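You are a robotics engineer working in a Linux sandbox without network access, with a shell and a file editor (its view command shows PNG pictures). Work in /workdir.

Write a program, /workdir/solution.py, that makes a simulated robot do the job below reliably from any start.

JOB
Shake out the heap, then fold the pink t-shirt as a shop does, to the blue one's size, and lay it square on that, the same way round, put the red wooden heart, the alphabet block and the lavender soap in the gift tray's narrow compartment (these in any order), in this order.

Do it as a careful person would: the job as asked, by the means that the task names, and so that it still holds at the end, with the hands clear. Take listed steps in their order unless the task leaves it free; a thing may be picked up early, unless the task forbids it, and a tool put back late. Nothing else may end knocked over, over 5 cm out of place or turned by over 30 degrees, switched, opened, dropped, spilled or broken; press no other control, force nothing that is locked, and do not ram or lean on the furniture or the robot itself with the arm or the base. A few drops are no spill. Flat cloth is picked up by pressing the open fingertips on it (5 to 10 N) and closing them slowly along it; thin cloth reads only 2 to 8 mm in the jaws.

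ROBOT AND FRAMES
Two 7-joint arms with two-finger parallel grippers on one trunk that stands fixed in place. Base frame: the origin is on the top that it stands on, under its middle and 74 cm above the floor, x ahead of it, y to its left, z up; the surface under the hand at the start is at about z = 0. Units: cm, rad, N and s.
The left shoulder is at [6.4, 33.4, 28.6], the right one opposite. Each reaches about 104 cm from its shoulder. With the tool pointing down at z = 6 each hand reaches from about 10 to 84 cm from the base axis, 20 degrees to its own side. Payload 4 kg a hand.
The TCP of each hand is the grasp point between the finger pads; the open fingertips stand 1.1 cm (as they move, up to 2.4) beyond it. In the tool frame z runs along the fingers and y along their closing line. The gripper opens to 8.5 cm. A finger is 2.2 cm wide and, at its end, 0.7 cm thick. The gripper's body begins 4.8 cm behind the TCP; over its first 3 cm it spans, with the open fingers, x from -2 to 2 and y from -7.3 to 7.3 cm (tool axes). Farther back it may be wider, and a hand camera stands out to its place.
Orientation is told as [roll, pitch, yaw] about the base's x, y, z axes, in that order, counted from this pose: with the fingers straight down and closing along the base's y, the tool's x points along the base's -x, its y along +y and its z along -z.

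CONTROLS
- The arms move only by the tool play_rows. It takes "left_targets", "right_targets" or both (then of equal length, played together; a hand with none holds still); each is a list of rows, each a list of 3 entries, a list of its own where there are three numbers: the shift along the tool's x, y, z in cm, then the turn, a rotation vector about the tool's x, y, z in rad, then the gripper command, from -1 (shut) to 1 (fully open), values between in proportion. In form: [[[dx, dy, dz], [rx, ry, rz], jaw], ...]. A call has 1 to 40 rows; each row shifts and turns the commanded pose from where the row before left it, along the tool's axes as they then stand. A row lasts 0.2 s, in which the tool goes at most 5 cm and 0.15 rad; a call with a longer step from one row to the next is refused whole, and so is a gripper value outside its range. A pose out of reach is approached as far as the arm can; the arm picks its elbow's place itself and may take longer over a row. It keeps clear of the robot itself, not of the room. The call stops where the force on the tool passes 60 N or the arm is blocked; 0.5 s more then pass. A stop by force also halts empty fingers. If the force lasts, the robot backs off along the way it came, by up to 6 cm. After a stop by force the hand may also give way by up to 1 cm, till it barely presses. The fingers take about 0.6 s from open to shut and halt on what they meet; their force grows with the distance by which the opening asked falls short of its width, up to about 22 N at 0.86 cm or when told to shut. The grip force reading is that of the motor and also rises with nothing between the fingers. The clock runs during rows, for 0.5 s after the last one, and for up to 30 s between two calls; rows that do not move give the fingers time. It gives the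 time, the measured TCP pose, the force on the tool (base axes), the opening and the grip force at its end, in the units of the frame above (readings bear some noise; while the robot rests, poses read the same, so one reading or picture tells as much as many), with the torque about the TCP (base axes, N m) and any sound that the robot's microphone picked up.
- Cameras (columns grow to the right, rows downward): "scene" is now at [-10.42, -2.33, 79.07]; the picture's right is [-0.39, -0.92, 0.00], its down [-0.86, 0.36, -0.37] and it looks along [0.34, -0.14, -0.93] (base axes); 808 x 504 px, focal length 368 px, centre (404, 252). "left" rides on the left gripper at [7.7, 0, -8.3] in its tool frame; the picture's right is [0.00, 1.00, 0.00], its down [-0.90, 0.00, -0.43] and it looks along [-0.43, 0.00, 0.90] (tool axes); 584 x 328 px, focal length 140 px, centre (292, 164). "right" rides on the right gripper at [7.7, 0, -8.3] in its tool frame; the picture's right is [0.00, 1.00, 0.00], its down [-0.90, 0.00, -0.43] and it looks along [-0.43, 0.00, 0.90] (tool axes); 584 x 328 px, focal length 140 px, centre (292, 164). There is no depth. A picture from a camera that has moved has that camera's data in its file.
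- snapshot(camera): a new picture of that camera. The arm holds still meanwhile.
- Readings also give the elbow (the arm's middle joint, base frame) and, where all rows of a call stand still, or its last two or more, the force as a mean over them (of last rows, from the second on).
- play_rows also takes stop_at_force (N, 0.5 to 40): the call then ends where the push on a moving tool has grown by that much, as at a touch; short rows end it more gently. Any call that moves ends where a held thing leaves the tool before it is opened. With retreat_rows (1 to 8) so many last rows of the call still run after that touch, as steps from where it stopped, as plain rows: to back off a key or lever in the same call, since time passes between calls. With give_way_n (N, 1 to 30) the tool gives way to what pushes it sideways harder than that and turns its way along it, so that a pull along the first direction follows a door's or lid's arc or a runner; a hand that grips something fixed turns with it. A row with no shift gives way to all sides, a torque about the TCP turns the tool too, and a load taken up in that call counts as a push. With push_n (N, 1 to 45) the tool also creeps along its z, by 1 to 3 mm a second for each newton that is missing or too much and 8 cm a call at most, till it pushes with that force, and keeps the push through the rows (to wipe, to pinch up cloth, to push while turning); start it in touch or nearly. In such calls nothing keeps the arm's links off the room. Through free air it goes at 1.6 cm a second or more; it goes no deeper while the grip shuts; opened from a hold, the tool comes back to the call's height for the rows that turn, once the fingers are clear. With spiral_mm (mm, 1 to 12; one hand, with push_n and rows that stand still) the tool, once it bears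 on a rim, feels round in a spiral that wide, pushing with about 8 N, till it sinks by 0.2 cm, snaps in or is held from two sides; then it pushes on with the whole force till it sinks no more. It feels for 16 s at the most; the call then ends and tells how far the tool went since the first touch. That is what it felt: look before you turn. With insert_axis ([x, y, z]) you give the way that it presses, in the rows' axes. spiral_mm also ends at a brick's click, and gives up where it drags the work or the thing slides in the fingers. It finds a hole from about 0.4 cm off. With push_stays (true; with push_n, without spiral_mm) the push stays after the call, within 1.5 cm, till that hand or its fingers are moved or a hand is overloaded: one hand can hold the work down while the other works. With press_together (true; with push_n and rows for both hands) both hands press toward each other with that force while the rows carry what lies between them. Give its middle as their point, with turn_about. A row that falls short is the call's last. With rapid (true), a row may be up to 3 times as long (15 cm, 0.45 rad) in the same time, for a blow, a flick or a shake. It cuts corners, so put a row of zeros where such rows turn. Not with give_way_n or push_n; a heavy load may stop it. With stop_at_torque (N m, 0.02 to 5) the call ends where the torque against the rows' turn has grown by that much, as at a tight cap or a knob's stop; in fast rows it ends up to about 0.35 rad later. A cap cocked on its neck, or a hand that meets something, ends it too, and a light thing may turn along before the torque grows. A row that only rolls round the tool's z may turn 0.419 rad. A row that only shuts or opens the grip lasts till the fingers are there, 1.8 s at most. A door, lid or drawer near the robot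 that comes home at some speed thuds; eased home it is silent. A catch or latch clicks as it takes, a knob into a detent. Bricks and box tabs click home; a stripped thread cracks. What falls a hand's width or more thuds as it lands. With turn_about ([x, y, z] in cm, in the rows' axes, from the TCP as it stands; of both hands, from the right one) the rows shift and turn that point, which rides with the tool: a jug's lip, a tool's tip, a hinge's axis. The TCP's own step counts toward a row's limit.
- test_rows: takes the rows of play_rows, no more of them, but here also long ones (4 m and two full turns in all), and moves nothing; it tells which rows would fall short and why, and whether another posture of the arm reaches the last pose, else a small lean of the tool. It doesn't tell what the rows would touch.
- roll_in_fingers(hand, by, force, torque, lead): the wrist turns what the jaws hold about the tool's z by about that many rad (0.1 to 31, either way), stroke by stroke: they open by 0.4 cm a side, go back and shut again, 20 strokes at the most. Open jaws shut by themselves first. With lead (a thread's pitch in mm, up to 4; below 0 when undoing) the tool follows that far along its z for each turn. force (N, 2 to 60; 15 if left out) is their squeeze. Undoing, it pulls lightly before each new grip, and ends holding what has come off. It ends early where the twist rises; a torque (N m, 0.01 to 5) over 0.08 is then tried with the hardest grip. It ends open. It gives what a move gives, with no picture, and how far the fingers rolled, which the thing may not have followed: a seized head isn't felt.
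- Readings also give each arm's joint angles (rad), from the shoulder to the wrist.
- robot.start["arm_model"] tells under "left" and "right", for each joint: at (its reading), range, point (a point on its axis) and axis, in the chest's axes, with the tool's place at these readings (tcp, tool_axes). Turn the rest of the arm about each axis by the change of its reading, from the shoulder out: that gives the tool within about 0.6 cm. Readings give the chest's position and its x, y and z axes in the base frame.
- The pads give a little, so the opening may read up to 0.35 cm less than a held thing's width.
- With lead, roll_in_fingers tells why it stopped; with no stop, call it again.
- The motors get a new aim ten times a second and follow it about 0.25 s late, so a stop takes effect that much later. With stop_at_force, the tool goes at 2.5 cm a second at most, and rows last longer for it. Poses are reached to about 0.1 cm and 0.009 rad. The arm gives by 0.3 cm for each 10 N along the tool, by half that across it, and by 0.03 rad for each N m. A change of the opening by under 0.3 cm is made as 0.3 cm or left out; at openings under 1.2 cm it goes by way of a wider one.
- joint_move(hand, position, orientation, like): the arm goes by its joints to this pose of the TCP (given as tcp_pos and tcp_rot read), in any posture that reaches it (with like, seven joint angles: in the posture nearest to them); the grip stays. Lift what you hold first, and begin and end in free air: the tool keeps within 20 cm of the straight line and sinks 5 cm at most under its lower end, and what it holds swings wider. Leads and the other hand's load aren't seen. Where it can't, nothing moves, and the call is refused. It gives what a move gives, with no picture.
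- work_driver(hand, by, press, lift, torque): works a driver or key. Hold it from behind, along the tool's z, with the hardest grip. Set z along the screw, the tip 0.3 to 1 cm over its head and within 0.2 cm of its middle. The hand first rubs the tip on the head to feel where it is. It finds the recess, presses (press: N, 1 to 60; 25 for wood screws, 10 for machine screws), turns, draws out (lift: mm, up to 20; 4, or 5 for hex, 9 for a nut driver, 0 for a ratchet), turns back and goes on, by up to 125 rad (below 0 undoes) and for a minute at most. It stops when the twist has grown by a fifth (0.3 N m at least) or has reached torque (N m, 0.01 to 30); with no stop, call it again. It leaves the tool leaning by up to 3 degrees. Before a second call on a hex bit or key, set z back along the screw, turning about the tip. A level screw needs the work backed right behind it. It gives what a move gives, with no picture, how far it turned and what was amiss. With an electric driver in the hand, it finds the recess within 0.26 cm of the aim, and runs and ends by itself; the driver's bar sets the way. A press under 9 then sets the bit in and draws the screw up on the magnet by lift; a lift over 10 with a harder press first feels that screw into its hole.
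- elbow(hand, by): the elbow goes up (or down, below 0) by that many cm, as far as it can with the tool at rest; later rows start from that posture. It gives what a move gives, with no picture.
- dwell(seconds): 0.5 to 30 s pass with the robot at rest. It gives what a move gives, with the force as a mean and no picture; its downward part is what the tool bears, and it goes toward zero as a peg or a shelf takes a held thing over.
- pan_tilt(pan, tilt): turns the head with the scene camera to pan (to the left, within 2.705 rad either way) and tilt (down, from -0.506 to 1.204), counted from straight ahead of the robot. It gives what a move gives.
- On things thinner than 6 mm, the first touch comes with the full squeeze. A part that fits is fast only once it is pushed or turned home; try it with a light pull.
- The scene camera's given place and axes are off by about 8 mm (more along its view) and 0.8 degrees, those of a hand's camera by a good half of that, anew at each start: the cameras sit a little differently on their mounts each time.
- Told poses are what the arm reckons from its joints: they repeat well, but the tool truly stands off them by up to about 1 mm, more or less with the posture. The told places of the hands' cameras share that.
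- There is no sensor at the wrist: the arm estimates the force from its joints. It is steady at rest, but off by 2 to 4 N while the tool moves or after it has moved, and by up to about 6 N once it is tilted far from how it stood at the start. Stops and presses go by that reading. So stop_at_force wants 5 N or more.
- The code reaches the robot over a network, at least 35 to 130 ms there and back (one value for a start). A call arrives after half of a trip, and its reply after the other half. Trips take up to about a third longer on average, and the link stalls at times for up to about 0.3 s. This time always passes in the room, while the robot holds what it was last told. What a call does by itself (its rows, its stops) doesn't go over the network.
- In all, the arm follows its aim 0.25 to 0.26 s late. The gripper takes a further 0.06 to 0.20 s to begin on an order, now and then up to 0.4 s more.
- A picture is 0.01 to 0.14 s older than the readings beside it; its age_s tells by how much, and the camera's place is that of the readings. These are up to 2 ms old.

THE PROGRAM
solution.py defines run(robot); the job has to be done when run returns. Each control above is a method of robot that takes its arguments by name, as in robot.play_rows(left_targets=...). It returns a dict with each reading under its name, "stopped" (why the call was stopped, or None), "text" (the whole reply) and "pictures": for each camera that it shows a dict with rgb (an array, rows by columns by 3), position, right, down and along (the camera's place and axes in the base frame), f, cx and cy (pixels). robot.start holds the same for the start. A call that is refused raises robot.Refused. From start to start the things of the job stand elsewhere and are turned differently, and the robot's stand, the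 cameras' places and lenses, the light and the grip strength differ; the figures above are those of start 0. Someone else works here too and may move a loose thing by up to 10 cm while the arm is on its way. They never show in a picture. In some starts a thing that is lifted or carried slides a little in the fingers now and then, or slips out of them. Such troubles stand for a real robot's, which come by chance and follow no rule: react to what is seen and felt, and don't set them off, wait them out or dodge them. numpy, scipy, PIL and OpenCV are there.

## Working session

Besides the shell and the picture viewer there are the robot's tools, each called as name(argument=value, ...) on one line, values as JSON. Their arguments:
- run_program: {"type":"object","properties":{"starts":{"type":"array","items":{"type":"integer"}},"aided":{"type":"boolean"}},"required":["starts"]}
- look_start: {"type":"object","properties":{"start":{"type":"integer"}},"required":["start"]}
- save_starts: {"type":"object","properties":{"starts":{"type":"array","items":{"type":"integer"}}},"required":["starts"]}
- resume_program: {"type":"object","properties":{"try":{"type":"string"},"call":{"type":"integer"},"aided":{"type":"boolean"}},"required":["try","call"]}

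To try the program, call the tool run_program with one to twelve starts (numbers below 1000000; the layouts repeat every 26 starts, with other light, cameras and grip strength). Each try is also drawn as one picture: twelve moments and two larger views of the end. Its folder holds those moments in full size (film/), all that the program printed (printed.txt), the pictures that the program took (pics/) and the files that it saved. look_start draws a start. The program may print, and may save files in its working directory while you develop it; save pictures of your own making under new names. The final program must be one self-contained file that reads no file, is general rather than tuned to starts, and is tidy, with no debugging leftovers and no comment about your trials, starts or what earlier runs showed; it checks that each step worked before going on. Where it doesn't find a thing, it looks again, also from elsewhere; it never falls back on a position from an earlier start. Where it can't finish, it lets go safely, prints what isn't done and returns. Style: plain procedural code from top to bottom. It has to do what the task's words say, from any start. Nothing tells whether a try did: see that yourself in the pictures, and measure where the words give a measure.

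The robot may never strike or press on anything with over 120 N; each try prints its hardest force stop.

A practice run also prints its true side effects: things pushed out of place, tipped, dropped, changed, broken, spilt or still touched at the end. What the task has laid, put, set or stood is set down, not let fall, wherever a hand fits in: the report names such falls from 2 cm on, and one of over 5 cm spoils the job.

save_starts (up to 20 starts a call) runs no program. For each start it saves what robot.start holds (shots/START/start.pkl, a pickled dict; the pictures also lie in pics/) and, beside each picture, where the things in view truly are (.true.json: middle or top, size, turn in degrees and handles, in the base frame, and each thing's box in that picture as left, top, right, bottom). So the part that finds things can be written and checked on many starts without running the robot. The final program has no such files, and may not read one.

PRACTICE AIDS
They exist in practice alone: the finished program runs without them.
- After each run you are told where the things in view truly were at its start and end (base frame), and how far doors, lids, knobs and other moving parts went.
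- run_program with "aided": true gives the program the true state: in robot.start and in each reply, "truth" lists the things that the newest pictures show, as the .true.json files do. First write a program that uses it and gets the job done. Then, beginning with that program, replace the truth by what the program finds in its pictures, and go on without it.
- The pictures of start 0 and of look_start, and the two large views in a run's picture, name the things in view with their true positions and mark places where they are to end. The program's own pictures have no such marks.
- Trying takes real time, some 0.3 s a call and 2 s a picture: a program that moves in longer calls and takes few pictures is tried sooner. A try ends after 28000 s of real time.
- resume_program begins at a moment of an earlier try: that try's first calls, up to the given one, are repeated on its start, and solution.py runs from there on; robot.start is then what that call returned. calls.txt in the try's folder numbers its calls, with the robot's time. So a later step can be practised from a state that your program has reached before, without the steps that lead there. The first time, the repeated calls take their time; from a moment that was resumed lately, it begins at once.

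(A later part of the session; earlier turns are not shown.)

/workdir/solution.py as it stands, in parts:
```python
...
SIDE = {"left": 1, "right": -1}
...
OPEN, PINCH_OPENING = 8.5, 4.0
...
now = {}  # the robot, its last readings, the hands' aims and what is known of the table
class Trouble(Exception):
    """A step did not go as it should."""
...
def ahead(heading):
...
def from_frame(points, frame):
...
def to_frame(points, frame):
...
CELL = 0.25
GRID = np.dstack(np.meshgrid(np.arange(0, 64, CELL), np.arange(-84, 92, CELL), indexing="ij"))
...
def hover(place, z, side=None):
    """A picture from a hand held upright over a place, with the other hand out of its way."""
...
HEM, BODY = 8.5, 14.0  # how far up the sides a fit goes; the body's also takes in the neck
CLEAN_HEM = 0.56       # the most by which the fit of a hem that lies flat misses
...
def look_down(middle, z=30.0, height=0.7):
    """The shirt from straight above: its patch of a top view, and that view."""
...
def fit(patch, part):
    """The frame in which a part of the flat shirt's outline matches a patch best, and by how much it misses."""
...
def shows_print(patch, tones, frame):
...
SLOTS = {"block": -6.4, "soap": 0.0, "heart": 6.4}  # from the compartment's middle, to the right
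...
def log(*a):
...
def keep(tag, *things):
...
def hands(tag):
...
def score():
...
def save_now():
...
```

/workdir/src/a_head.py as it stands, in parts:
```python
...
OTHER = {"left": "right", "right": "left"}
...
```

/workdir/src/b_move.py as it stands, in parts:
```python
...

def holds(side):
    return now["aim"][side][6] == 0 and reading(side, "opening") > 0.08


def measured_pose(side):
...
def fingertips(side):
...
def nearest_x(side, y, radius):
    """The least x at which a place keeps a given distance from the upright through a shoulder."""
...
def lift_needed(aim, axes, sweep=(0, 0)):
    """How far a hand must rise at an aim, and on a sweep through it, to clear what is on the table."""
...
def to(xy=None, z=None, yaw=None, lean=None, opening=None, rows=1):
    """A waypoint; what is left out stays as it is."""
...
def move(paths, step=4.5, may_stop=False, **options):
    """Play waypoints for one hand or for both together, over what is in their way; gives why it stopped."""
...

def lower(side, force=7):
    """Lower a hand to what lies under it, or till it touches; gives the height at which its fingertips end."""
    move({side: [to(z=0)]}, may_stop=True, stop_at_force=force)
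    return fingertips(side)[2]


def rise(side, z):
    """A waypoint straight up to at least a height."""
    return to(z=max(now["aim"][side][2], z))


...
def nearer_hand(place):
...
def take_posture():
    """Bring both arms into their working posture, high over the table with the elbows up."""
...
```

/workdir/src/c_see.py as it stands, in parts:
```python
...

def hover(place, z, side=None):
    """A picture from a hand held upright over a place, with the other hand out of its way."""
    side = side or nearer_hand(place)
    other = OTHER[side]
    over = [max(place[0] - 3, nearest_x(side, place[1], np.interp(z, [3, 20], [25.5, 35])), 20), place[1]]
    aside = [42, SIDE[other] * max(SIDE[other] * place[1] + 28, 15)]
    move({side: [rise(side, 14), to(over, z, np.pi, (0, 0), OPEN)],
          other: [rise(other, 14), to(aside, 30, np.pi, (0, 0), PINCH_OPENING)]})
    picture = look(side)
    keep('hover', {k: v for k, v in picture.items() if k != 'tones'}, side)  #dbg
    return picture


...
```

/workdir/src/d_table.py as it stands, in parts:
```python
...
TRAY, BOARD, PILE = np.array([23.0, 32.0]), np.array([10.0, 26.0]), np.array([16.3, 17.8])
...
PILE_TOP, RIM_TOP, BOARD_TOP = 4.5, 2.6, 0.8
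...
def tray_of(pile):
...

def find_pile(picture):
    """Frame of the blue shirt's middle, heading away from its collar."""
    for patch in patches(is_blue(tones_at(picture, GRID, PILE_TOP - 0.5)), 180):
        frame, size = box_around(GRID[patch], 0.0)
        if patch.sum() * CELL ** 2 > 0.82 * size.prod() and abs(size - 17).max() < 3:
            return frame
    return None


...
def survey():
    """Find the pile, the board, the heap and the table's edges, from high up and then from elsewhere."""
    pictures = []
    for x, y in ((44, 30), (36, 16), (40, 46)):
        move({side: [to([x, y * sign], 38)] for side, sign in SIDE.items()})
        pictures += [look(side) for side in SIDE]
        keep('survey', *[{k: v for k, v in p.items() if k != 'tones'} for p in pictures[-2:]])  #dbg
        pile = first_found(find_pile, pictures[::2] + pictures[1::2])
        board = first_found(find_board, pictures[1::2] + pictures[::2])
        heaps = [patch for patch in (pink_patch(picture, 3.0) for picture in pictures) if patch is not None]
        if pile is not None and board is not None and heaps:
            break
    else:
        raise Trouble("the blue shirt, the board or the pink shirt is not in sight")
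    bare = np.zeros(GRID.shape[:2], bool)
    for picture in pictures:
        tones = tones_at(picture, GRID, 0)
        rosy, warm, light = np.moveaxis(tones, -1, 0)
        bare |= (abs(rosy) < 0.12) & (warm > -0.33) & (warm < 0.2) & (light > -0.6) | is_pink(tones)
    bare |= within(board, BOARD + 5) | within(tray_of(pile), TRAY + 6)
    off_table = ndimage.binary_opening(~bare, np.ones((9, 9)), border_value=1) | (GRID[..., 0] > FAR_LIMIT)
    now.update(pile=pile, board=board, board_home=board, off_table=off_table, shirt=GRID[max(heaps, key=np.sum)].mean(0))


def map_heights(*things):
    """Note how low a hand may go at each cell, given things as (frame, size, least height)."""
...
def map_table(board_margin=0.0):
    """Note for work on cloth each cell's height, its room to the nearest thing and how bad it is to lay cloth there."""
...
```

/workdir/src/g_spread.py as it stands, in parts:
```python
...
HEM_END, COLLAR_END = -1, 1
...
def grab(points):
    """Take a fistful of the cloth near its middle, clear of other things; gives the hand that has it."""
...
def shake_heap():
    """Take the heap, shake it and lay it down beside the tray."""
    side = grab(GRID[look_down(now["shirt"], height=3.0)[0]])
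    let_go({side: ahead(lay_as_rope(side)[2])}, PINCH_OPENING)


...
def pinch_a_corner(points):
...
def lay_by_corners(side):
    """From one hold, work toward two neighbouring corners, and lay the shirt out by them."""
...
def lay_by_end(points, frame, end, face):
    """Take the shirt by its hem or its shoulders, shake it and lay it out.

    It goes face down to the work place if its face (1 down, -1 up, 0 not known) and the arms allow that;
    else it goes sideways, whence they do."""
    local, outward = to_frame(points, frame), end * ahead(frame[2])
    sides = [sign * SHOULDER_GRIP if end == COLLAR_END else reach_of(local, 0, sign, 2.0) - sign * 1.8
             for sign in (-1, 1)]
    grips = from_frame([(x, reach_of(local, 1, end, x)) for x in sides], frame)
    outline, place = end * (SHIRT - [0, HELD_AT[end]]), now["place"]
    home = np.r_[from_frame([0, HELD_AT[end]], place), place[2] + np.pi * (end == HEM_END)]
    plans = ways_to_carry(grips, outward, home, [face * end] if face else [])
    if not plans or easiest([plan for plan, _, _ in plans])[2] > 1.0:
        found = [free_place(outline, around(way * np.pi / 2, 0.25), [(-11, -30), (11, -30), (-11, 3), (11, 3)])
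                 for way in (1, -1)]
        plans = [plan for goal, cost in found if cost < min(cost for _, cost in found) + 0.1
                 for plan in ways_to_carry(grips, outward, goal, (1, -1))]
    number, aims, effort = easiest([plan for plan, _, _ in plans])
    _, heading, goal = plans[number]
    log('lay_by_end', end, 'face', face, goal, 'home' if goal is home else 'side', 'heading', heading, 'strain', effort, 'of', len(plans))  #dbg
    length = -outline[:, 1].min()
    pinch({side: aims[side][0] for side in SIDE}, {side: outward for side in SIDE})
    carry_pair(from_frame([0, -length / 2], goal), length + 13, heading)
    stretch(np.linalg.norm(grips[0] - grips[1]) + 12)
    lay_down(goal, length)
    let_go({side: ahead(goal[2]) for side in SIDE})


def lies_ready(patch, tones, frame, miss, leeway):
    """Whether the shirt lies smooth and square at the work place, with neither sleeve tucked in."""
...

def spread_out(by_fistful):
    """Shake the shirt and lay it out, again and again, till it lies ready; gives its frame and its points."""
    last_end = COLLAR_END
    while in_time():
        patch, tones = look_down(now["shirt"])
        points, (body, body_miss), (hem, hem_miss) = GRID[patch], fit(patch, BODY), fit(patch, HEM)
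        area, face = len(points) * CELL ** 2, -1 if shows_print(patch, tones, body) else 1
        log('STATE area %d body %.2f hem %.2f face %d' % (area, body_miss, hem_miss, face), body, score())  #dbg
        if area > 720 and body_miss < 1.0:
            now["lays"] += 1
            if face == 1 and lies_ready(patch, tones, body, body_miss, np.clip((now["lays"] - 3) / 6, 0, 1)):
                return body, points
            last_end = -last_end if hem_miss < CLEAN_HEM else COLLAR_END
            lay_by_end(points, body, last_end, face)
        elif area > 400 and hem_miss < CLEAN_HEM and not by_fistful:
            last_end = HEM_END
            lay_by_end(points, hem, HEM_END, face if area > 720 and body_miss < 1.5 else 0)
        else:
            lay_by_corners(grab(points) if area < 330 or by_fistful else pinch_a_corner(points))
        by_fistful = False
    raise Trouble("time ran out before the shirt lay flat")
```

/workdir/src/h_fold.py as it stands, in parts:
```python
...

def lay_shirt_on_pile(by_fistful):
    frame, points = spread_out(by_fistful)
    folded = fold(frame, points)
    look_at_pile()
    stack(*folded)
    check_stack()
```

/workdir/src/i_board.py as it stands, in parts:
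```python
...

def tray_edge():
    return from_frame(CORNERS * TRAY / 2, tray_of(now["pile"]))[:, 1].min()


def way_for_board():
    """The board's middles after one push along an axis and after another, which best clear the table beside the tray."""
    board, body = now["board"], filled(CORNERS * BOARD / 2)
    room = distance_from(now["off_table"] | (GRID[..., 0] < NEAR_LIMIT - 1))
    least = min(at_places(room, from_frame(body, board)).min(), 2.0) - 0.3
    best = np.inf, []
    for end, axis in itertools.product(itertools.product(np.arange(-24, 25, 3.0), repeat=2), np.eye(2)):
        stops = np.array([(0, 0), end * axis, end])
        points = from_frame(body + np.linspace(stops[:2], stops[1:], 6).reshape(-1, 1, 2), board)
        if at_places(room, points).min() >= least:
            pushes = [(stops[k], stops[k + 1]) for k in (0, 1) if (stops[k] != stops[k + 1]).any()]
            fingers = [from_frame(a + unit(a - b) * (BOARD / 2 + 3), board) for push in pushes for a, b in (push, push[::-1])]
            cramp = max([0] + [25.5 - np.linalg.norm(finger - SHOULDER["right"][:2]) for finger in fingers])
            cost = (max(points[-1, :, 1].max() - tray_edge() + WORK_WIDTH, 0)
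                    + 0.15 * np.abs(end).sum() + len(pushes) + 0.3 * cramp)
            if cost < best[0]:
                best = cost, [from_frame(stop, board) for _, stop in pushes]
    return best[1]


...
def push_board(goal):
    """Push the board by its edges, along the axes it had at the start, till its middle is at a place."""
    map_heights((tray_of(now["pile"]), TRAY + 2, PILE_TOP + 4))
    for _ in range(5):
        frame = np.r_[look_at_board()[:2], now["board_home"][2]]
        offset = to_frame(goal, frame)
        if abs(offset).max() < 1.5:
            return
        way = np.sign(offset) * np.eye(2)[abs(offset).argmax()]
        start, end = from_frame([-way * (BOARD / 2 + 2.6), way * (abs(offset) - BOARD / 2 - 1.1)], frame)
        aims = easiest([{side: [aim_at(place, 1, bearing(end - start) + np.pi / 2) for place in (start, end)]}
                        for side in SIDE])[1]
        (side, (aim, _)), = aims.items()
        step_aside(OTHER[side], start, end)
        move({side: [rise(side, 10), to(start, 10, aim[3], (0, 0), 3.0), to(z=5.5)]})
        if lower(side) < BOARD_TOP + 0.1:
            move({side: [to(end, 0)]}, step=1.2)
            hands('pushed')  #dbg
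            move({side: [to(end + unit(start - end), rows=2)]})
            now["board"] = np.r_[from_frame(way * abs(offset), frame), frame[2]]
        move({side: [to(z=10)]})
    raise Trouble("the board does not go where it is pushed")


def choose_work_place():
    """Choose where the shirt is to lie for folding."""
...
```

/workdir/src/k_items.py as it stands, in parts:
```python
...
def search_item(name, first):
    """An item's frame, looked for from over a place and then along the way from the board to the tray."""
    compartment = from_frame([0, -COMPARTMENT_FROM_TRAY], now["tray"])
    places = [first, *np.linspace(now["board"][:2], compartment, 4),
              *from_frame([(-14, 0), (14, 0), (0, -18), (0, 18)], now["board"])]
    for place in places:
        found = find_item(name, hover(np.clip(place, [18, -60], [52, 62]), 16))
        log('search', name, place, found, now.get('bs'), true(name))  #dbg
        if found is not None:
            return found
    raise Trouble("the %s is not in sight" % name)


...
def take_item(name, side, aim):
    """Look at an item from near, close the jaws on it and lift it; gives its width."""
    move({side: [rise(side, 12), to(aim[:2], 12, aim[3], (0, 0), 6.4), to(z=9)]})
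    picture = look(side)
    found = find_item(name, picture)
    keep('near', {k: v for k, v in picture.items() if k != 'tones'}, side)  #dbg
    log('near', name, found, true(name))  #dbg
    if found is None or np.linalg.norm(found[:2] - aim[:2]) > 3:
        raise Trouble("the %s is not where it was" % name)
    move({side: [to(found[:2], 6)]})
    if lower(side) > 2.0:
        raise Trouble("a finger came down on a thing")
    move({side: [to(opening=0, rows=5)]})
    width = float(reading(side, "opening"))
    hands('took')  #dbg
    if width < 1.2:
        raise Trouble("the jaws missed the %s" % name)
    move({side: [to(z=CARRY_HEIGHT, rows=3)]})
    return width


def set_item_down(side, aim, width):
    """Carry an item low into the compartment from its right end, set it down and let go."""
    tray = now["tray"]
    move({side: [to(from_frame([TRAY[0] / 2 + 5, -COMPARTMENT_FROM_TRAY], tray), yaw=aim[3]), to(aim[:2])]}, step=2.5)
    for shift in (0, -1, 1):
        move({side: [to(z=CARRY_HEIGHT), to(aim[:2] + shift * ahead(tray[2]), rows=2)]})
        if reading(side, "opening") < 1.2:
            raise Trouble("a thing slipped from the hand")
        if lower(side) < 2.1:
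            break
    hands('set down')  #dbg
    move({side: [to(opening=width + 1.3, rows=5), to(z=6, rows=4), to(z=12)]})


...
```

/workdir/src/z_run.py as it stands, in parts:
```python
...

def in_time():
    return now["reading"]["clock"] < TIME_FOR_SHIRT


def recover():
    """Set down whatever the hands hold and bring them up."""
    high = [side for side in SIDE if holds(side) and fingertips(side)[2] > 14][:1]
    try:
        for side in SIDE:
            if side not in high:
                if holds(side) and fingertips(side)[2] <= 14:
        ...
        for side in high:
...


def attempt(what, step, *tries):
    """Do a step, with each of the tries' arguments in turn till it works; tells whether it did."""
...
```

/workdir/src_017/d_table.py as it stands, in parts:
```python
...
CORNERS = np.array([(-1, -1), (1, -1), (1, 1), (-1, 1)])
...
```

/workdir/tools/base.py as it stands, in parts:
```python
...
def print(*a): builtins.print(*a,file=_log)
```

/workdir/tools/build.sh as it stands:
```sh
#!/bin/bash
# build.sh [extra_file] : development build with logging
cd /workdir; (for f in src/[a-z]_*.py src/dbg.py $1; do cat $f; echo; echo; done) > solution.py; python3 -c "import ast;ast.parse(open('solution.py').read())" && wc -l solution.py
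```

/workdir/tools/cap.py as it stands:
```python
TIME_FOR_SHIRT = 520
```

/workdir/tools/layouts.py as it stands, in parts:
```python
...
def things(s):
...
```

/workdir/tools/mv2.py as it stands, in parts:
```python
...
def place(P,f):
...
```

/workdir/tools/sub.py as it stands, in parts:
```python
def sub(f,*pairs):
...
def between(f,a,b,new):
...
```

```bash
cd /workdir; python3 - <<'E'
exec(open('/workdir/tools/sub.py').read())
between('src/z_run.py','def in_time','def recover','')
between('src/z_run.py','def attempt',None,'''def attempt(what, seconds, step, *arguments):
    """Do a step, and again after each failure, till it works or its time is up."""
    now.update(deadline=reading_of("clock") + seconds, failures=0)
    while True:
        try:
            return step(*arguments)
        except Trouble as trouble:
            log('TROUBLE', what[:16], trouble); hands('at')  #dbg
            now["failures"] += 1
            recover()
            if reading_of("clock") > now["deadline"]:
                return print("Not done: %s (%s)" % (what, trouble))


def run(robot):
    now.update(robot=robot, reading=robot.start, aim={}, tint={}, lays=0, end=COLLAR_END)
    map_heights()
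    try:
        take_posture()
        survey()
        log('map', now['pile'], now['board'], now['shirt'])  #dbg
        attempt("shaking the heap", 100, shake_heap)
        stops = way_for_board()
        log('stops', stops)  #dbg
        for stop in stops:
            attempt("making room", 60, push_board, stop)
        choose_work_place()
        save_now()  #dbg
        attempt("folding the pink shirt and laying it on the blue one", TIME_FOR_SHIRT, lay_shirt_on_pile)
        save_now()  #dbg
        for stop in stops[-2::-1] + [now["board_home"][:2]]:
            attempt("putting the board back", 120, push_board, stop)
        for name in SLOTS:
            attempt("putting the %s in the narrow compartment" % name, 200, put_item, name)
        keep('end', {k: v for k, v in hover(from_frame([0, -3], now["tray"]), 20, 'left').items() if k != 'tones'}, 'left')  #dbg
        move({side: [rise(side, 14), to([42, 25 * sign], 34, np.pi, (0, 0), OPEN)] for side, sign in SIDE.items()})
    except Trouble as trouble:
        print("The job is not finished: %s" % trouble)
    print('clock', round(now['reading']['clock']))  #dbg
'''.replace('reading_of("clock")','clock()'))
sub('src/b_move.py','def holds(side):','''def clock():
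    return now["reading"]["clock"]


def holds(side):''')
sub('src/d_table.py','''    now.update(pile=pile, board=board, board_home=board, off_table=off_table, shirt=GRID[max(heaps, key=np.sum)].mean(0))''',
'''    now.update(pile=pile, tray=tray_of(pile), board=board, board_home=board, off_table=off_table,
               shirt=GRID[max(heaps, key=np.sum)].mean(0))''',
'''def find_pile(''','''def tray_edge():
    """How far to the right the tray reaches."""
    return from_frame(CORNERS * TRAY / 2, tray_of(now["pile"]))[:, 1].min()


def find_pile(''')
between('src/i_board.py','def tray_edge','def way_for_board','')
sub('src/g_spread.py','''    side = grab(GRID[look_down(now["shirt"], height=3.0)[0]])''','''    now["middle"] = np.array([36.0, np.clip(tray_edge() - 15, -12, 12)])
    map_table(board_margin=6)
    side = grab(GRID[look_down(now["shirt"], height=3.0)[0]])''')
between('src/g_spread.py','def spread_out',None,'''def spread_out():
    """Shake the shirt and lay it out, again and again, till it lies ready; gives its frame and its points."""
    while clock() < now["deadline"]:
        patch, tones = look_down(now["shirt"])
        points, (body, body_miss), (hem, hem_miss) = GRID[patch], fit(patch, BODY), fit(patch, HEM)
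        area, face = len(points) * CELL ** 2, -1 if shows_print(patch, tones, body) else 1
        log('STATE area %d body %.2f hem %.2f face %d' % (area, body_miss, hem_miss, face), body, score())  #dbg
        if area < 330 or now["failures"] >= 2:
            lay_by_corners(grab(points))
        elif area > 720 and body_miss < 1.0:
            now["lays"] += 1
            if face == 1 and lies_ready(patch, tones, body, body_miss, np.clip((now["lays"] - 3) / 6, 0, 1)):
                return body, points
            lay_by_end(points, body, -now["end"] if hem_miss < CLEAN_HEM else COLLAR_END, face)
        elif hem_miss < CLEAN_HEM:
            lay_by_end(points, hem, HEM_END, face if area > 720 and body_miss < 1.5 else 0)
        else:
            lay_by_corners(pinch_a_corner(points))
        now["failures"] = 0
    raise Trouble("time ran out before the shirt lay flat")
''')
sub('src/g_spread.py','''    local, outward = to_frame(points, frame), end * ahead(frame[2])
    sides = [sign * SH''','''    local, outward, now["end"] = to_frame(points, frame), end * ahead(frame[2]), end
    sides = [sign * SH''')
sub('src/h_fold.py','lay_shirt_on_pile(by_fistful)','lay_shirt_on_pile()','spread_out(by_fistful)','spread_out()')
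E
cat > tools/fake.py <<'E'
# dry run of solution.py on a kinematic stand-in, to catch coding errors before a real try: fake.py layout
import sys,pickle,glob,os,numpy as np,cv2
from scipy.spatial.transform import Rotation as Ro
os.chdir('/workdir'); exec(open('tools/layouts.py').read()); S=int(sys.argv[1]); T=things(S)
os.makedirs('/tmp/fk',exist_ok=True); os.chdir('/tmp/fk'); G={}; exec(open('/workdir/solution.py').read(),G)
G['keep']=lambda tag,*a: open("s%03d_%s.pkl"%(G['now']['n'],tag),'w').close()
ff=G['from_frame']; C=G['CORNERS']; SH=G['SHIRT']
tray=np.r_[T['tray']['centre'][:2],np.radians(T['tray']['yaw']-90)]; pile=np.r_[ff([0,4.3],tray),tray[2]]
b=T['small green board']; W=dict(board=np.r_[b['centre'][:2],np.radians(b['yaw']-90)])
W['pink']=np.array(T['pink baby t-shirt']['centre'][:2])+C*8; W['pz']=3
for n,k in (('heart',7.7),('block',0),('soap',-7.7)): W[n]=np.r_[ff([0,k],W['board']),W['board'][2],.8]
def after(name,f):
    g=G[name]
    def h(*a,**k):
        r=g(*a,**k); f(r,*a); return r
    G[name]=h
def setp(P,z=.7): W['pink']=P; W['pz']=z
after('lay_as_rope',lambda r,*a:setp(ff([(-6,-4),(6,-4),(6,20),(2,30),(-2,30),(-6,20)],r)))
def laid(r,frame,length):
    if length<26: setp(ff([(-12.8,-21),(12.8,-21),(12.8,-3),(19,-2),(19,2),(-19,2),(-19,-2),(-12.8,-3)],frame))
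    elif length<28: setp(ff(SH-[0,27],frame))
    else: setp(ff([0,2]-SH,frame))
after('lay_down',laid)
after('fold_side',lambda r,p,f,s:(W.update(f=f),setp(ff(np.c_[np.clip(SH[:,0],-30 if s>0 else -7.8,7.8),SH[:,1]],f))))
after('fold_over',lambda r,*a:len(a)>4 and setp(ff(C*[7.8,8.6]+[0,24],W['f']),1.5))
after('stack',lambda r,*a:setp(ff(C*[7.8,8.6],pile),6))
class Fake:
    class Refused(Exception): pass
    def __init__(s):
        s.p={'left':np.array([45.,20,37]),'right':np.array([40.,-40,34])}; s.R={h:G['FINGERS_DOWN'].copy() for h in s.p}; s.o={h:8.5 for h in s.p}; s.t=0; s.has={}; s.start=s.read()
    def read(s):
        r=dict(clock=s.t,stopped=None,text='')
        for h in s.p: r.update({h+'_tcp_pos':s.p[h].copy(),h+'_tcp_rot':Ro.from_matrix(s.R[h]@G['FINGERS_DOWN']).as_euler('xyz'),h+'_opening':max(s.o[h],3.6 if h in s.has else .4),h+'_contact_force':np.zeros(3),h+'_gripper_force':10})
        return r
    def joint_move(s,hand,position,orientation,like): s.p[hand]=np.array(position); s.R[hand]=Ro.from_euler('xyz',orientation).as_matrix()@G['FINGERS_DOWN']; return s.read()
    def play_rows(s,**k):
        for h in s.p:
            rows=k.get(h+'_targets',[]); assert len(rows)<=40
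            for d,r,j in rows:
                assert np.linalg.norm(d)<=(15 if k.get('rapid') else 5) and np.linalg.norm(r)<=.15+.3*bool(k.get('rapid')),(d,r)
                v=s.R[h]@d; s.p[h]=s.p[h]+v; s.R[h]=s.R[h]@Ro.from_rotvec(r).as_matrix(); s.o[h]=(j+1)*4.25; tip=s.p[h]+2.4*s.R[h][:,2]
                if tip[2]<1.2 and abs(s.o[h]-3)<.1 and (abs(G['to_frame'](tip[:2],W['board']))<[6.1,14.1]).all() and v[:2]@(W['board'][:2]-tip[:2])>0:
                    for n in ('board','heart','block','soap'): W[n][:2]+=v[:2]
                if s.o[h]>3.7: s.has.pop(h,0)
                for n in ('heart','block','soap'):
                    if s.o[h]==0 and tip[2]<2 and np.linalg.norm(tip[:2]-W[n][:2])<1.5: s.has[h]=n
                if h in s.has: W[s.has[h]][[0,1,3]]=tip
        s.t+=.5+.2*max(len(k.get(h+'_targets',[])) for h in s.p); return s.read()
    def dwell(s,**k): return s.read()
    def snapshot(s,camera):
        r=s.read(); R=s.R[camera]; p=dict(position=s.p[camera]+R@[7.7,0,-8.3],right=R@[0,1,0],down=R@[-.9,0,-.43],along=R@[-.43,0,.9],f=140,cx=292,cy=164)
        im=np.full((328*3,584*3,3),(90,50,20),np.uint8)
        def poly(P,z,m,t,l=0):
            P=np.vstack([np.linspace(a,b,12) for a,b in zip(P,np.roll(P,-1,0))]); u,v=G['project'](p,np.c_[P,np.full(len(P),z)]); t+=.3
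            cv2.fillPoly(im,[np.int32(np.c_[u*3+1,v*3+1].clip(-9000,9000))],(np.exp([(m+t)/2,0,(m-t)/2])*150*np.exp(l)-4).clip(0,255).tolist())
        poly(np.array([(5,-72),(54.5,-72),(54.5,85),(5,85)]),0,0,0)
        poly(ff(C*[11.5,16],tray),2.6,0,0,.25); poly(ff(C*[11,3.7]+[0,-11.8],tray),2.6,0,0); poly(ff(C*[11,11.5]+[0,4],tray),2.6,0,0)
        poly(ff(C*[8.15,8.9],pile),4.2,.05,-.5); poly(ff(C*[5,13],W['board']),.8,-.3,-.3,-.5)
        poly(ff(C*[2.3,2],W['heart']),W['heart'][3]+1.2,.9,.6,-.3); poly(ff(C*[2.5,1.8],W['soap']),W['soap'][3]+1.5,.3,-.4)
        poly(ff(C*1.8,W['block']),W['block'][3]+3.4,0,.1,.3); poly(ff(C*.5,W['block']),W['block'][3]+3.4,0,-.3,-.7)
        poly(W['pink'],W['pz'],.37,0); p['rgb']=cv2.resize(im,(584,328),interpolation=cv2.INTER_AREA); r['pictures']={camera:p}; return r
G['run'](Fake()); print('END', {k:np.round(v,1) for k,v in W.items() if k in('board','heart','block','soap')}, b['centre'], tray)
E
tools/build.sh tools/cap.py; time python3 tools/fake.py 0 | grep -v -E "pinched|turned" | cut -c1-200
```

```text
1399 solution.py
[6 1] map [39.8 22.4  0. ] [ 42.4 -32.1  -0. ] [ 17.  -55.6]
[11 8] grabbed l:[40. 15. 30.] F[0. 0. 0.] o4.0 g10 r:[ 17.  -55.8   6.6] F[0. 0. 0.] o0.4 g10
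[19 24] rope right [31.9  0.2 -0.8] hang 14
[20 27] stops [array([ 41.8, -47.1])]
[22 29] board [ 42.4 -32.1  -0. ] None
[26 38] pushed l:[40. 15. 30.] F[0. 0. 0.] o4.0 g10 r:[ 42.  -41.    0.2] F[0. 0. 0.] o3.0 g10
[30 43] board [ 41.8 -47.5  -0. ] None
[30 43] place [ 18.9 -15.    0. ] 0.0
[32 46] STATE area 374 body 1.93 hem 1.09 face 1 [42.6 -1.8 -2.4] 
[46 67] rope right [ 29.9 -10.8  -0.8] hang 14
[61 96] rope left [ 24.3 -30.3   1. ] hang 40.0
[73 111] span 42.66 0.0
[78 121] CORNERS hem 0.15 
[81 126] STATE area 650 body 1.63 hem 0.15 face 1 [ 45.7 -15.   -3.1] 
[81 126] lay_by_end -1 face 0 [ 33.  -29.1  -1.6] side heading 1.57 strain 0.18 of 4
[101 147] span 34.7 0.0
[106 160] STATE area 918 body 0.15 hem 0.15 face 1 [ 33.  -30.9   1.6] 
[106 160] ready? miss 0.15 rough 0.0 sleeves -20.0 20.0 leeway 0.0
[106 160] lay_by_end 1 face 1 [ 45.9 -15.    0. ] home heading 0.0 strain 0.36 of 1
[126 180] span 34.8 0.0
[131 191] STATE area 917 body 0.14 hem 0.15 face 1 [ 19.1 -15.    0. ] 
[131 191] ready? miss 0.14 rough 0.0 sleeves -19.97 20.03 leeway 0.0
[131 191] pair 0.22 [ 20.8 -27.8   1.    3.1   0.    0.    0. ] [ 42.5 -35.    1.    3.1   0.    0.    0. ]
[141 207] pair 0.07 [20.8 -2.2  1.   3.1  0.   0.   0. ] [42.5  5.   1.   3.1  0.   0.   0. ]
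[151 222] FOLDED [ 35.4 -15.    0. ] [15.5 32.2] 1.0 
[151 222] pair 0.28 [19.2 -9.6  1.   1.6  0.   0.2  0. ] [ 19.2 -20.4   1.    1.6   0.   -0.2   0. ]
[161 238] FOLDED [ 43.1 -15.    0. ] [15.5 17.2] 1.03 
[163 239] pile [39.7 22.4  0. ] None
[163 239] pair 0.12 [34.5 -9.6  1.   4.7  0.   0.2  0. ] [ 34.5 -20.4   1.    4.7   0.   -0.2   0. ]
[172 254] packet laid l:[46.2 28.   5.5] F[0. 0. 0.] o0.4 g10 r:[46.4 17.1  5.5] F[0. 0. 0.] o0.4 g10
[175 260] STACKED beyond [-0.2 -0.2 -0.3 -0.2] fill 1.0 None None
[177 262] board [ 41.8 -47.6  -0. ] None
[181 271] pushed l:[40. 15. 30.] F[0. 0. 0.] o4.0 g10 r:[ 42.1 -38.2   0.2] F[0. 0. 0.] o3.0 g10
[185 276] board [ 42.4 -31.8  -0. ] None
[187 277] search block [ 42.4 -31.8] [ 42.5 -31.8   0. ] 0.25 None
[187 277] item block right [ 42.5 -31.8   1.5   3.1   0.    0.    0. ] [23.7 28.8  1.5  3.1  0.   0.   0. ] 0.73
[189 281] tray [35.4 22.4  0. ] 0.12 None
[189 281] item block right [ 42.5 -31.8   1.5   3.1   0.    0.    0. ] [23.5 28.5  1.5  3.2  0.   0.   0. ] 0.03
[192 285] near block [ 42.4 -31.8   0. ] None
[195 289] took l:[40.  55.5 30. ] F[0. 0. 0.] o4.0 g10 r:[ 42.4 -31.8   1. ] F[0. 0. 0.] o3.6 g10
[199 298] set down l:[40.  55.5 30. ] F[0. 0. 0.] o4.0 g10 r:[23.5 28.5  0.6] F[0. 0. 0.] o3.6 g10
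[202 303] search block [23.5 28.5] [23.6 28.5  1.1] 0.04 None
[204 305] search soap [ 42.4 -31.8] [ 34.6 -31.5   0. ] 0.04 None
[204 305] item soap right [ 34.6 -31.5   1.5   4.7   0.    0.    0. ] [23.6 22.1  1.5  3.2  0.   0.   0. ] 0.06
[206 309] tray [35.4 22.4  0. ] 0.12 None
[206 309] item soap right [ 34.6 -31.5   1.5   4.7   0.    0.    0. ] [23.6 22.1  1.5  3.2  0.   0.   0. ] 0.06
[209 313] near soap [ 34.7 -31.6   0. ] None
[212 316] took l:[40.  49.1 30. ] F[0. 0. 0.] o4.0 g10 r:[ 34.7 -31.6   1. ] F[0. 0. 0.] o3.6 g10
[216 324] set down l:[40.  49.1 30. ] F[0. 0. 0.] o4.0 g10 r:[23.6 22.1  0.6] F[0. 0. 0.] o3.6 g10
[219 330] search soap [23.6 22.1] [23.6 22.2 -0.1] 0.04 None
[221 332] search heart [ 42.4 -31.8] [ 50.1 -32.    0. ] 0.04 None
[221 332] item heart right [ 50.1 -32.    1.5   4.7   0.    0.    0. ] [23.7 15.7  1.5  3.2  0.   0.   0. ] 0.06
[223 335] tray [35.4 22.4  0. ] 0.12 None
[223 335] item heart right [ 50.1 -32.    1.5   4.7   0.    0.    0. ] [23.7 15.7  1.5  3.2  0.   0.   0. ] 0.06
[226 340] near heart [ 50.1 -32.2   0. ] None
[229 343] took l:[40.  42.7 30. ] F[0. 0. 0.] o4.0 g10 r:[ 50.1 -32.2   1. ] F[0. 0. 0.] o3.6 g10
[233 351] set down l:[40.  42.7 30. ] F[0. 0. 0.] o4.0 g10 r:[23.7 15.7  0.6] F[0. 0. 0.] o3.6 g10
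[236 357] search heart [23.7 15.7] [23.8 15.8  0. ] 0.04 None
clock 360
END {'board': array([ 42.4, -31.8,  -0. ]), 'heart': array([23.7, 15.7, -0. ,  0.6]), 'block': array([23.5, 28.5, -0. ,  0.6]), 'soap': array([23.6, 22.1, -0. ,  0.6])} [42.4, -32.2, 0.4] [35.4 22.3  
real	0m5.786s
user	0m5.878s
sys	0m0.162s
```

```bash
cd /workdir; for s in $(seq 0 25); do python3 tools/fake.py $s > /tmp/fk$s.txt 2>&1; echo "$s $(grep -E ' map ' /tmp/fk$s.txt | cut -d']' -f2-3) $(grep stops /tmp/fk$s.txt | sed 's/.*stops//;s/array//g') $(grep ' place ' /tmp/fk$s.txt | sed 's/.*place//') P $(grep ' pair ' /tmp/fk$s.txt | awk '{printf "%s ",$4}') I $(grep ' item ' /tmp/fk$s.txt | awk 'NR%2==0{printf "%s %s ",substr($5,1,1),$NF}') push $(grep -c pushed /tmp/fk$s.txt) T $(grep -c TROUBLE /tmp/fk$s.txt) $(grep -E 'Error|Not done|not finished' /tmp/fk$s.txt | head -2)"; done
```

```text
0  map [39.8 22.4  0. ] [ 42.4 -32.1  -0.   [([ 41.8, -47.1])]  [ 18.9 -15.    0. ] 0.0 P 0.22 0.07 0.28 0.12  I r 0.03 r 0.06 r 0.06  push 2 T 0 
1  map [33.6 37.8  0.1] [ 29.8 -18.3  -0.1  [([ 28.8, -33.3])]  [18.9 -1.   0. ] 0.0 P 0.07 0.07 0.16 0.11  I l 0.26 l 0.33 r 0.11  push 2 T 30 Not done: putting the block in the narrow compartment (the block is not in sight)
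Not done: putting the soap in the narrow compartment (the soap is not in sight)
2  map [42.6 17.9  0.2] [ 27.1 -36.5   0.1  [([ 29.3, -57.4])]  [ 18.9 -20.    0. ] 0.02 P 0.43 0.07 0.28 0.11  I r 0.09 r 0.05  push 2 T 12 Not done: putting the heart in the narrow compartment (the heart is not in sight)
3  map [39.3 39.9  0.3] [ 40.6 -21.   -0.   [([ 37.6, -21. ]), ([ 37.4, -36. ])]  [18.9 -4.   0. ] 0.0 P 0.07 0.07 0.21 0.26  I r 0.13 r 0.05 r 0.04  push 4 T 0 
4  map [43.1 36.8 -0.2] [ 32.1 -25.5   1.3  [([ 27.4, -42.9])]  [18.9 -3.   0. ] 0.0 P 0.07 0.07 0.2 0.13  I l 0.03 l 0.08 r 0.05  push 2 T 0 
5  map [37.3 44.   0.3] [ 36.7 -20.2   0.1  [([ 38. , -32.2])]  [18.9  1.   0. ] 0.0 P 0.07 0.07 0.16 0.28  I l 0.19 r 0.15 r 0.04  push 2 T 20 Not done: putting the block in the narrow compartment (the block is not in sight)
Not done: putting the soap in the narrow compartment (the soap is not in sight)
6  map [38.8 34.9  0.1] [ 45.6 -33.3   1.9  [([ 39.9, -35.3]), ([ 43.8, -46.6])]  [18.9 -5.   0. ] 0.0 P 0.07 0.07 0.22 0.14  I r 0.13 r 0.03 r 0.03  push 4 T 9 Not done: putting the block in the narrow compartment (the block is not in sight)
7  map [37.2 41.   0. ] [ 46.4 -20.8   1.1  [([ 38.8, -37.2])]  [18.9  3.   0. ] 0.0 P 0.07 0.07 0.2 0.17  I l 0.12 r 0.18 r 0.08  push 2 T 18 Not done: putting the soap in the narrow compartment (the soap is not in sight)
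Not done: putting the heart in the narrow compartment (the heart is not in sight)
8  map [42.7 50.9 -0.1] [44.5 -8.5  1.9  [([ 36. , -11.4]), ([ 41.9, -28.4])]  [18.9 12.   0. ] 0.0 P 0.07 0.1 0.27 0.3  I l 0.03 l 0.04 l 0.06  push 4 T 0 
9  map [40.8 38.7 -0.2] [ 29.  -13.6   1.9  [([ 37.6, -36. ])]  [18.9  0.   0. ] 0.0 P 0.07 0.07 0.17 0.11  I l 0.02 l 0.11 r 0.06  push 2 T 0 
10  map [38.  27.5 -0.2] [ 28.7 -23.8   0.8  [([ 39.8, -33.8]), ([ 27.7, -47.2])]  [ 18.9 -12.    0. ] 0.0 P 0.1 0.07 0.27 0.11  I r 0.08 r 0.16 r 0.05  push 4 T 10 Not done: putting the soap in the narrow compartment (the soap is not in sight)
11  map [43.5 37.6 -0.1] [ 44.8 -24.    1.   [([ 33.4, -41.7])]  [18.9 -1.   0. ] 0.0 P 0.07 0.07 0.16 0.16  I l 0.02 l 0.06 r 0.04  push 2 T 0 
12  map [38.3 40.9 -0.2] [ 28.6 -21.5   0.2  [([ 30.6, -33.3])]  [18.9  2.   0. ] 0.0 P 0.07 0.07 0.18 0.13  I l 0.04 l 0.12 r 0.14  push 2 T 10 Not done: putting the heart in the narrow compartment (the heart is not in sight)
13  map [42.8 18.3  0.1] [ 38.4 -33.    1.9  [([ 35.6, -33.9]), ([ 43. , -56.8])]  [ 19.  -16.7  -0.1] 0.02 P 0.3 0.07 0.31 0.12  I r 0.03 r 0.03 r 0.02  push 4 T 0 
14  map [41.2 54.7  0.4] [ 27.  -10.9   0.1  [([ 28.6, -22.7])]  [18.9 10.   0. ] 0.0 P 0.07 0.07 0.26 0.51  I l 0.01 l 0.01 l 0.02  push 2 T 0 
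15  map [41.1 57.8 -0.1] [37.   0.1 -0.   [([ 36.8, -11.9])]  [18.9 18.   0. ] 0.01 P 0.07 0.31 0.29 0.4  I l 0.04 l 0.03 l 0.04  push 2 T 0 
16  map [42.  26.2  0.1] [ 40.8 -21.6  -0.6  [([ 28.7, -38.8]), ([ 38.5, -45.7])]  [19.  -9.7 -0.1] 0.01 P 0.07 0.07 0.27 0.12  I r 0.04 r 0.03 r 0.04  push 4 T 1 Not done: making room (the board does not go where it is pushed)
17  map [39.3 38.   0.3] [ 34.2 -15.9   0.5  [([ 29. , -18.9]), ([ 39.5, -37. ])]  [18.9 -3.   0. ] 0.0 P 0.07 0.07 0.2 0.22  I r 0.1 r 0.05 r 0.05  push 4 T 0 
18  map [39.2 51.2  0.3] [ 37.9 -17.7  -0.1  [([ 37.5, -23.6])]  [18.9  8.   0. ] 0.0 P 0.07 0.07 0.25 0.4  I l 0.04 l 0.07 l 0.08  push 2 T 0 
19  map [42.7 37.9  0.1] [ 40.4 -20.3   0.4  [([ 32.1, -23.8]), ([ 38. , -37.6])]  [18.9 -2.   0. ] 0.0 P 0.07 0.07 0.18 0.21  I l 0.07 l 0.08 r 0.05  push 4 T 0 
20  map [40.2 45.7  0.2] [ 28.  -24.    0.1  [([ 28.6, -30. ])]  [18.9  4.   0. ] 0.0 P 0.07 0.07 0.21 0.3  I l 0.06 l 0.09 r 0.08  push 2 T 0 
21  map [37.2 19.5 -0.1] [ 36.5 -29.7  -0.6  [([ 38.9, -31.5]), ([ 30. , -43.6])]  [ 19.  -15.7  -0.1] 0.02 P 0.26 0.07 0.3 0.12  I r 0.04 r 0.05 r 0.04  push 4 T 0 
22  map [39.4 27.3  0.3] [ 48.  -38.4   1.6  [([ 48. , -56.4])]  [ 18.9 -12.    0. ] 0.0 P 0.1 0.07 0.27 0.13  I r 0.02 r 0.02 r 0.02  push 2 T 0 
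23  map [40.4 48.2  0.3] [ 35.5 -19.9   0.5  [([ 38.3, -25.3])]  [18.9  8.   0. ] 0.0 P 0.07 0.07 0.25 0.35  I l 0.04 l 0.07 l 0.07  push 2 T 0 
24  map [39.1 34.4  0.4] [ 27.3 -26.5   0.   [([ 27.7, -41.5])]  [ 18.9 -10.    0. ] 0.0 P 0.11 0.07 0.26 0.2  I r 0.11 r 0.04  push 2 T 22 Not done: putting the block in the narrow compartment (the block is not in sight)
Not done: putting the soap in the narrow compartment (the soap is not in sight)
25  map [36.8 48.7  0.4] [ 27.  -18.    0.1  [([ 27.7, -26.9])]  [18.9  5.   0. ] 0.0 P 0.07 0.07 0.22 0.35  I l 0.11 l 0.16 l 0.12  push 2 T 10 Not done: putting the soap in the narrow compartment (the soap is not in sight)
```

```bash
cd /workdir; grep -E "search|took|set down|TROUBLE|near|tray" /tmp/fk1.txt | head -12 | cut -c1-170; grep -E "search|took|set down|TROUBLE|near|tray" /tmp/fk2.txt | tail -n +14 | head -12 | cut -c1-170;  grep -E "stops|board|pushed|TROUBLE" /tmp/fk16.txt | head -22 | cut -c1-150
```

```text
[170 245] search block [ 29.7 -18. ] [ 29.7 -17.9   1.5] 0.22 None
[172 247] tray [29.5 37.4  0.1] 0.12 None
[175 252] near block [ 29.7 -18.1   1.5] None
[178 256] took l:[ 29.7 -18.1   1. ] F[0. 0. 0.] o3.6 g10 r:[ 40.  -44.9  30. ] F[0. 0. 0.] o4.0 g10
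[182 266] set down l:[17.2 43.   1. ] F[0. 0. 0.] o3.6 g10 r:[ 40.  -44.9  30. ] F[0. 0. 0.] o4.0 g10
[185 274] search block [17.2 43. ] None 0.03 None
[187 276] search block [ 29.7 -18. ] None 0.03 None
[189 279] search block [25.7  0.2] None 0.03 None
[191 280] search block [21.7 18.4] None 0.03 None
[193 282] search block [17.7 36.6] None 0.03 None
[195 284] search block [30.8 -4. ] None 0.03 None
[197 286] search block [ 28.7 -32. ] None 0.03 None
[223 331] search heart [ 26.9 -36.2] None 0.07 None
[225 333] search heart [ 27.  -19.5] None 0.07 None
[227 334] search heart [27.  -2.7] None 0.07 None
[229 336] search heart [27. 14.] None 0.07 None
[231 338] search heart [ 25.5 -22.3] None 0.07 None
[233 340] search heart [ 28.4 -50.2] None 0.07 None
[235 341] search heart [  9.  -38.1] None 0.07 None
[237 342] search heart [ 44.8 -34.3] None 0.07 None
[237 342] TROUBLE putting the hear the heart is not in sight
[243 347] search heart [ 26.9 -36.2] None 0.07 None
[245 348] search heart [ 26.9 -36.2] None 0.07 None
[247 349] search heart [ 27.  -19.5] None 0.07 None
[20 27] stops [array([ 28.7, -38.8]), array([ 38.5, -45.7])]
[22 28] board [ 40.7 -21.6  -0.6] None
[26 37] pushed l:[40. 15. 30.] F[0. 0. 0.] o4.0 g10 r:[ 32.2 -33.8   0.1] F[0. 0. 0.] o3.0 g10
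[30 42] board [ 28.5 -39.2  -0.6] None
[32 42] board [ 28.5 -39.1  -0.6] None
[38 55] board [ 28.5 -39.1  -0.6] None
[44 68] board [ 28.5 -39.1  -0.6] None
[50 81] board [ 28.5 -39.1  -0.6] None
[56 94] board [ 28.5 -39.1  -0.6] None
[60 102] TROUBLE making room the board does not go where it is pushed
Not done: making room (the board does not go where it is pushed)
[216 338] board [ 28.5 -39.1  -0.6] None
[218 339] board [ 28.5 -39.1  -0.6] None
[222 348] pushed l:[40. 15. 30.] F[0. 0. 0.] o4.0 g10 r:[ 37.3 -26.6   0.1] F[0. 0. 0.] o3.0 g10
[226 352] board [ 40.7 -21.4  -0.6] None
END {'board': array([ 40.6, -21.4,  -0.6]), 'heart': array([26.9, 17.6, -0.6,  0.6]), 'block': array([25.2, 30.3, -0.6,  0.6]), 'soap': array([26. , 2
```

```bash
cd /workdir; python3 - <<'E'
exec(open('/workdir/tools/sub.py').read())
between('src/b_move.py','def lower(','def rise','''def lower(side):
    """Lower a hand till it touches or is as low as it may be there; gives how far above that it stopped."""
    aim = now["aim"][side] * [1, 1, 0, 1, 1, 1, 1]
    move({side: [to(z=0)]}, may_stop=True, stop_at_force=7)
    return fingertips(side)[2] - lift_needed(aim, measured_pose(side)[1])


''')
sub('src/i_board.py','lower(side) < BOARD_TOP + 0.1','lower(side) < 0.45')
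sub('src/k_items.py','lower(side) > 2.0','lower(side) > 1.0','lower(side) < 2.1','lower(side) < 1.4',
'''    places = [first, *np.linspace(now["board"][:2], compartment, 4),
              *from_frame([(-14, 0), (14, 0), (0, -18), (0, 18)], now["board"])]''',
'''    places = [first, *from_frame([(0, 10), (0, -10)], now["board"]), *np.linspace(compartment, now["board"][:2], 4)[:3],
              *from_frame([(-14, 0), (14, 0)], now["board"]), now["middle"]]''',
'hover(np.clip(place, [18, -60], [52, 62]), 16)','hover(np.clip(place, [18, -60], [52, 66]), 14, upright=False)')
between('src/c_see.py','def hover','    aside =','''def hover(place, z, side=None, upright=True):
    """A picture from a hand held over a place, with the other hand out of its way.

    Near its shoulder a hand has to lean and then sees little ahead; an upright one stays farther out."""
    side = side or nearer_hand(place)
    other = OTHER[side]
    over = [max(place[0] - 3, upright * nearest_x(side, place[1], np.interp(z, [3, 20], [25.5, 35])), 18), place[1]]
''')
E
tools/build.sh tools/cap.py; for s in 1 2 5 6 7 10 12 16 24 25; do python3 tools/fake.py $s > /tmp/fk$s.txt 2>&1; echo "$s push $(grep -c pushed /tmp/fk$s.txt) search $(grep -c search /tmp/fk$s.txt) T $(grep -c TROUBLE /tmp/fk$s.txt) $(grep -E 'Error|Not done|not finished' /tmp/fk$s.txt | head -2)"; done
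```

```text
1402 solution.py
1 push 2 search 6 T 0 
2 push 2 search 6 T 0 
5 push 2 search 6 T 0 
6 push 4 search 6 T 0 
7 push 2 search 6 T 0 
10 push 4 search 6 T 0 
12 push 2 search 6 T 0 
16 push 4 search 6 T 0 
24 push 2 search 6 T 0 
25 push 2 search 6 T 0 
```

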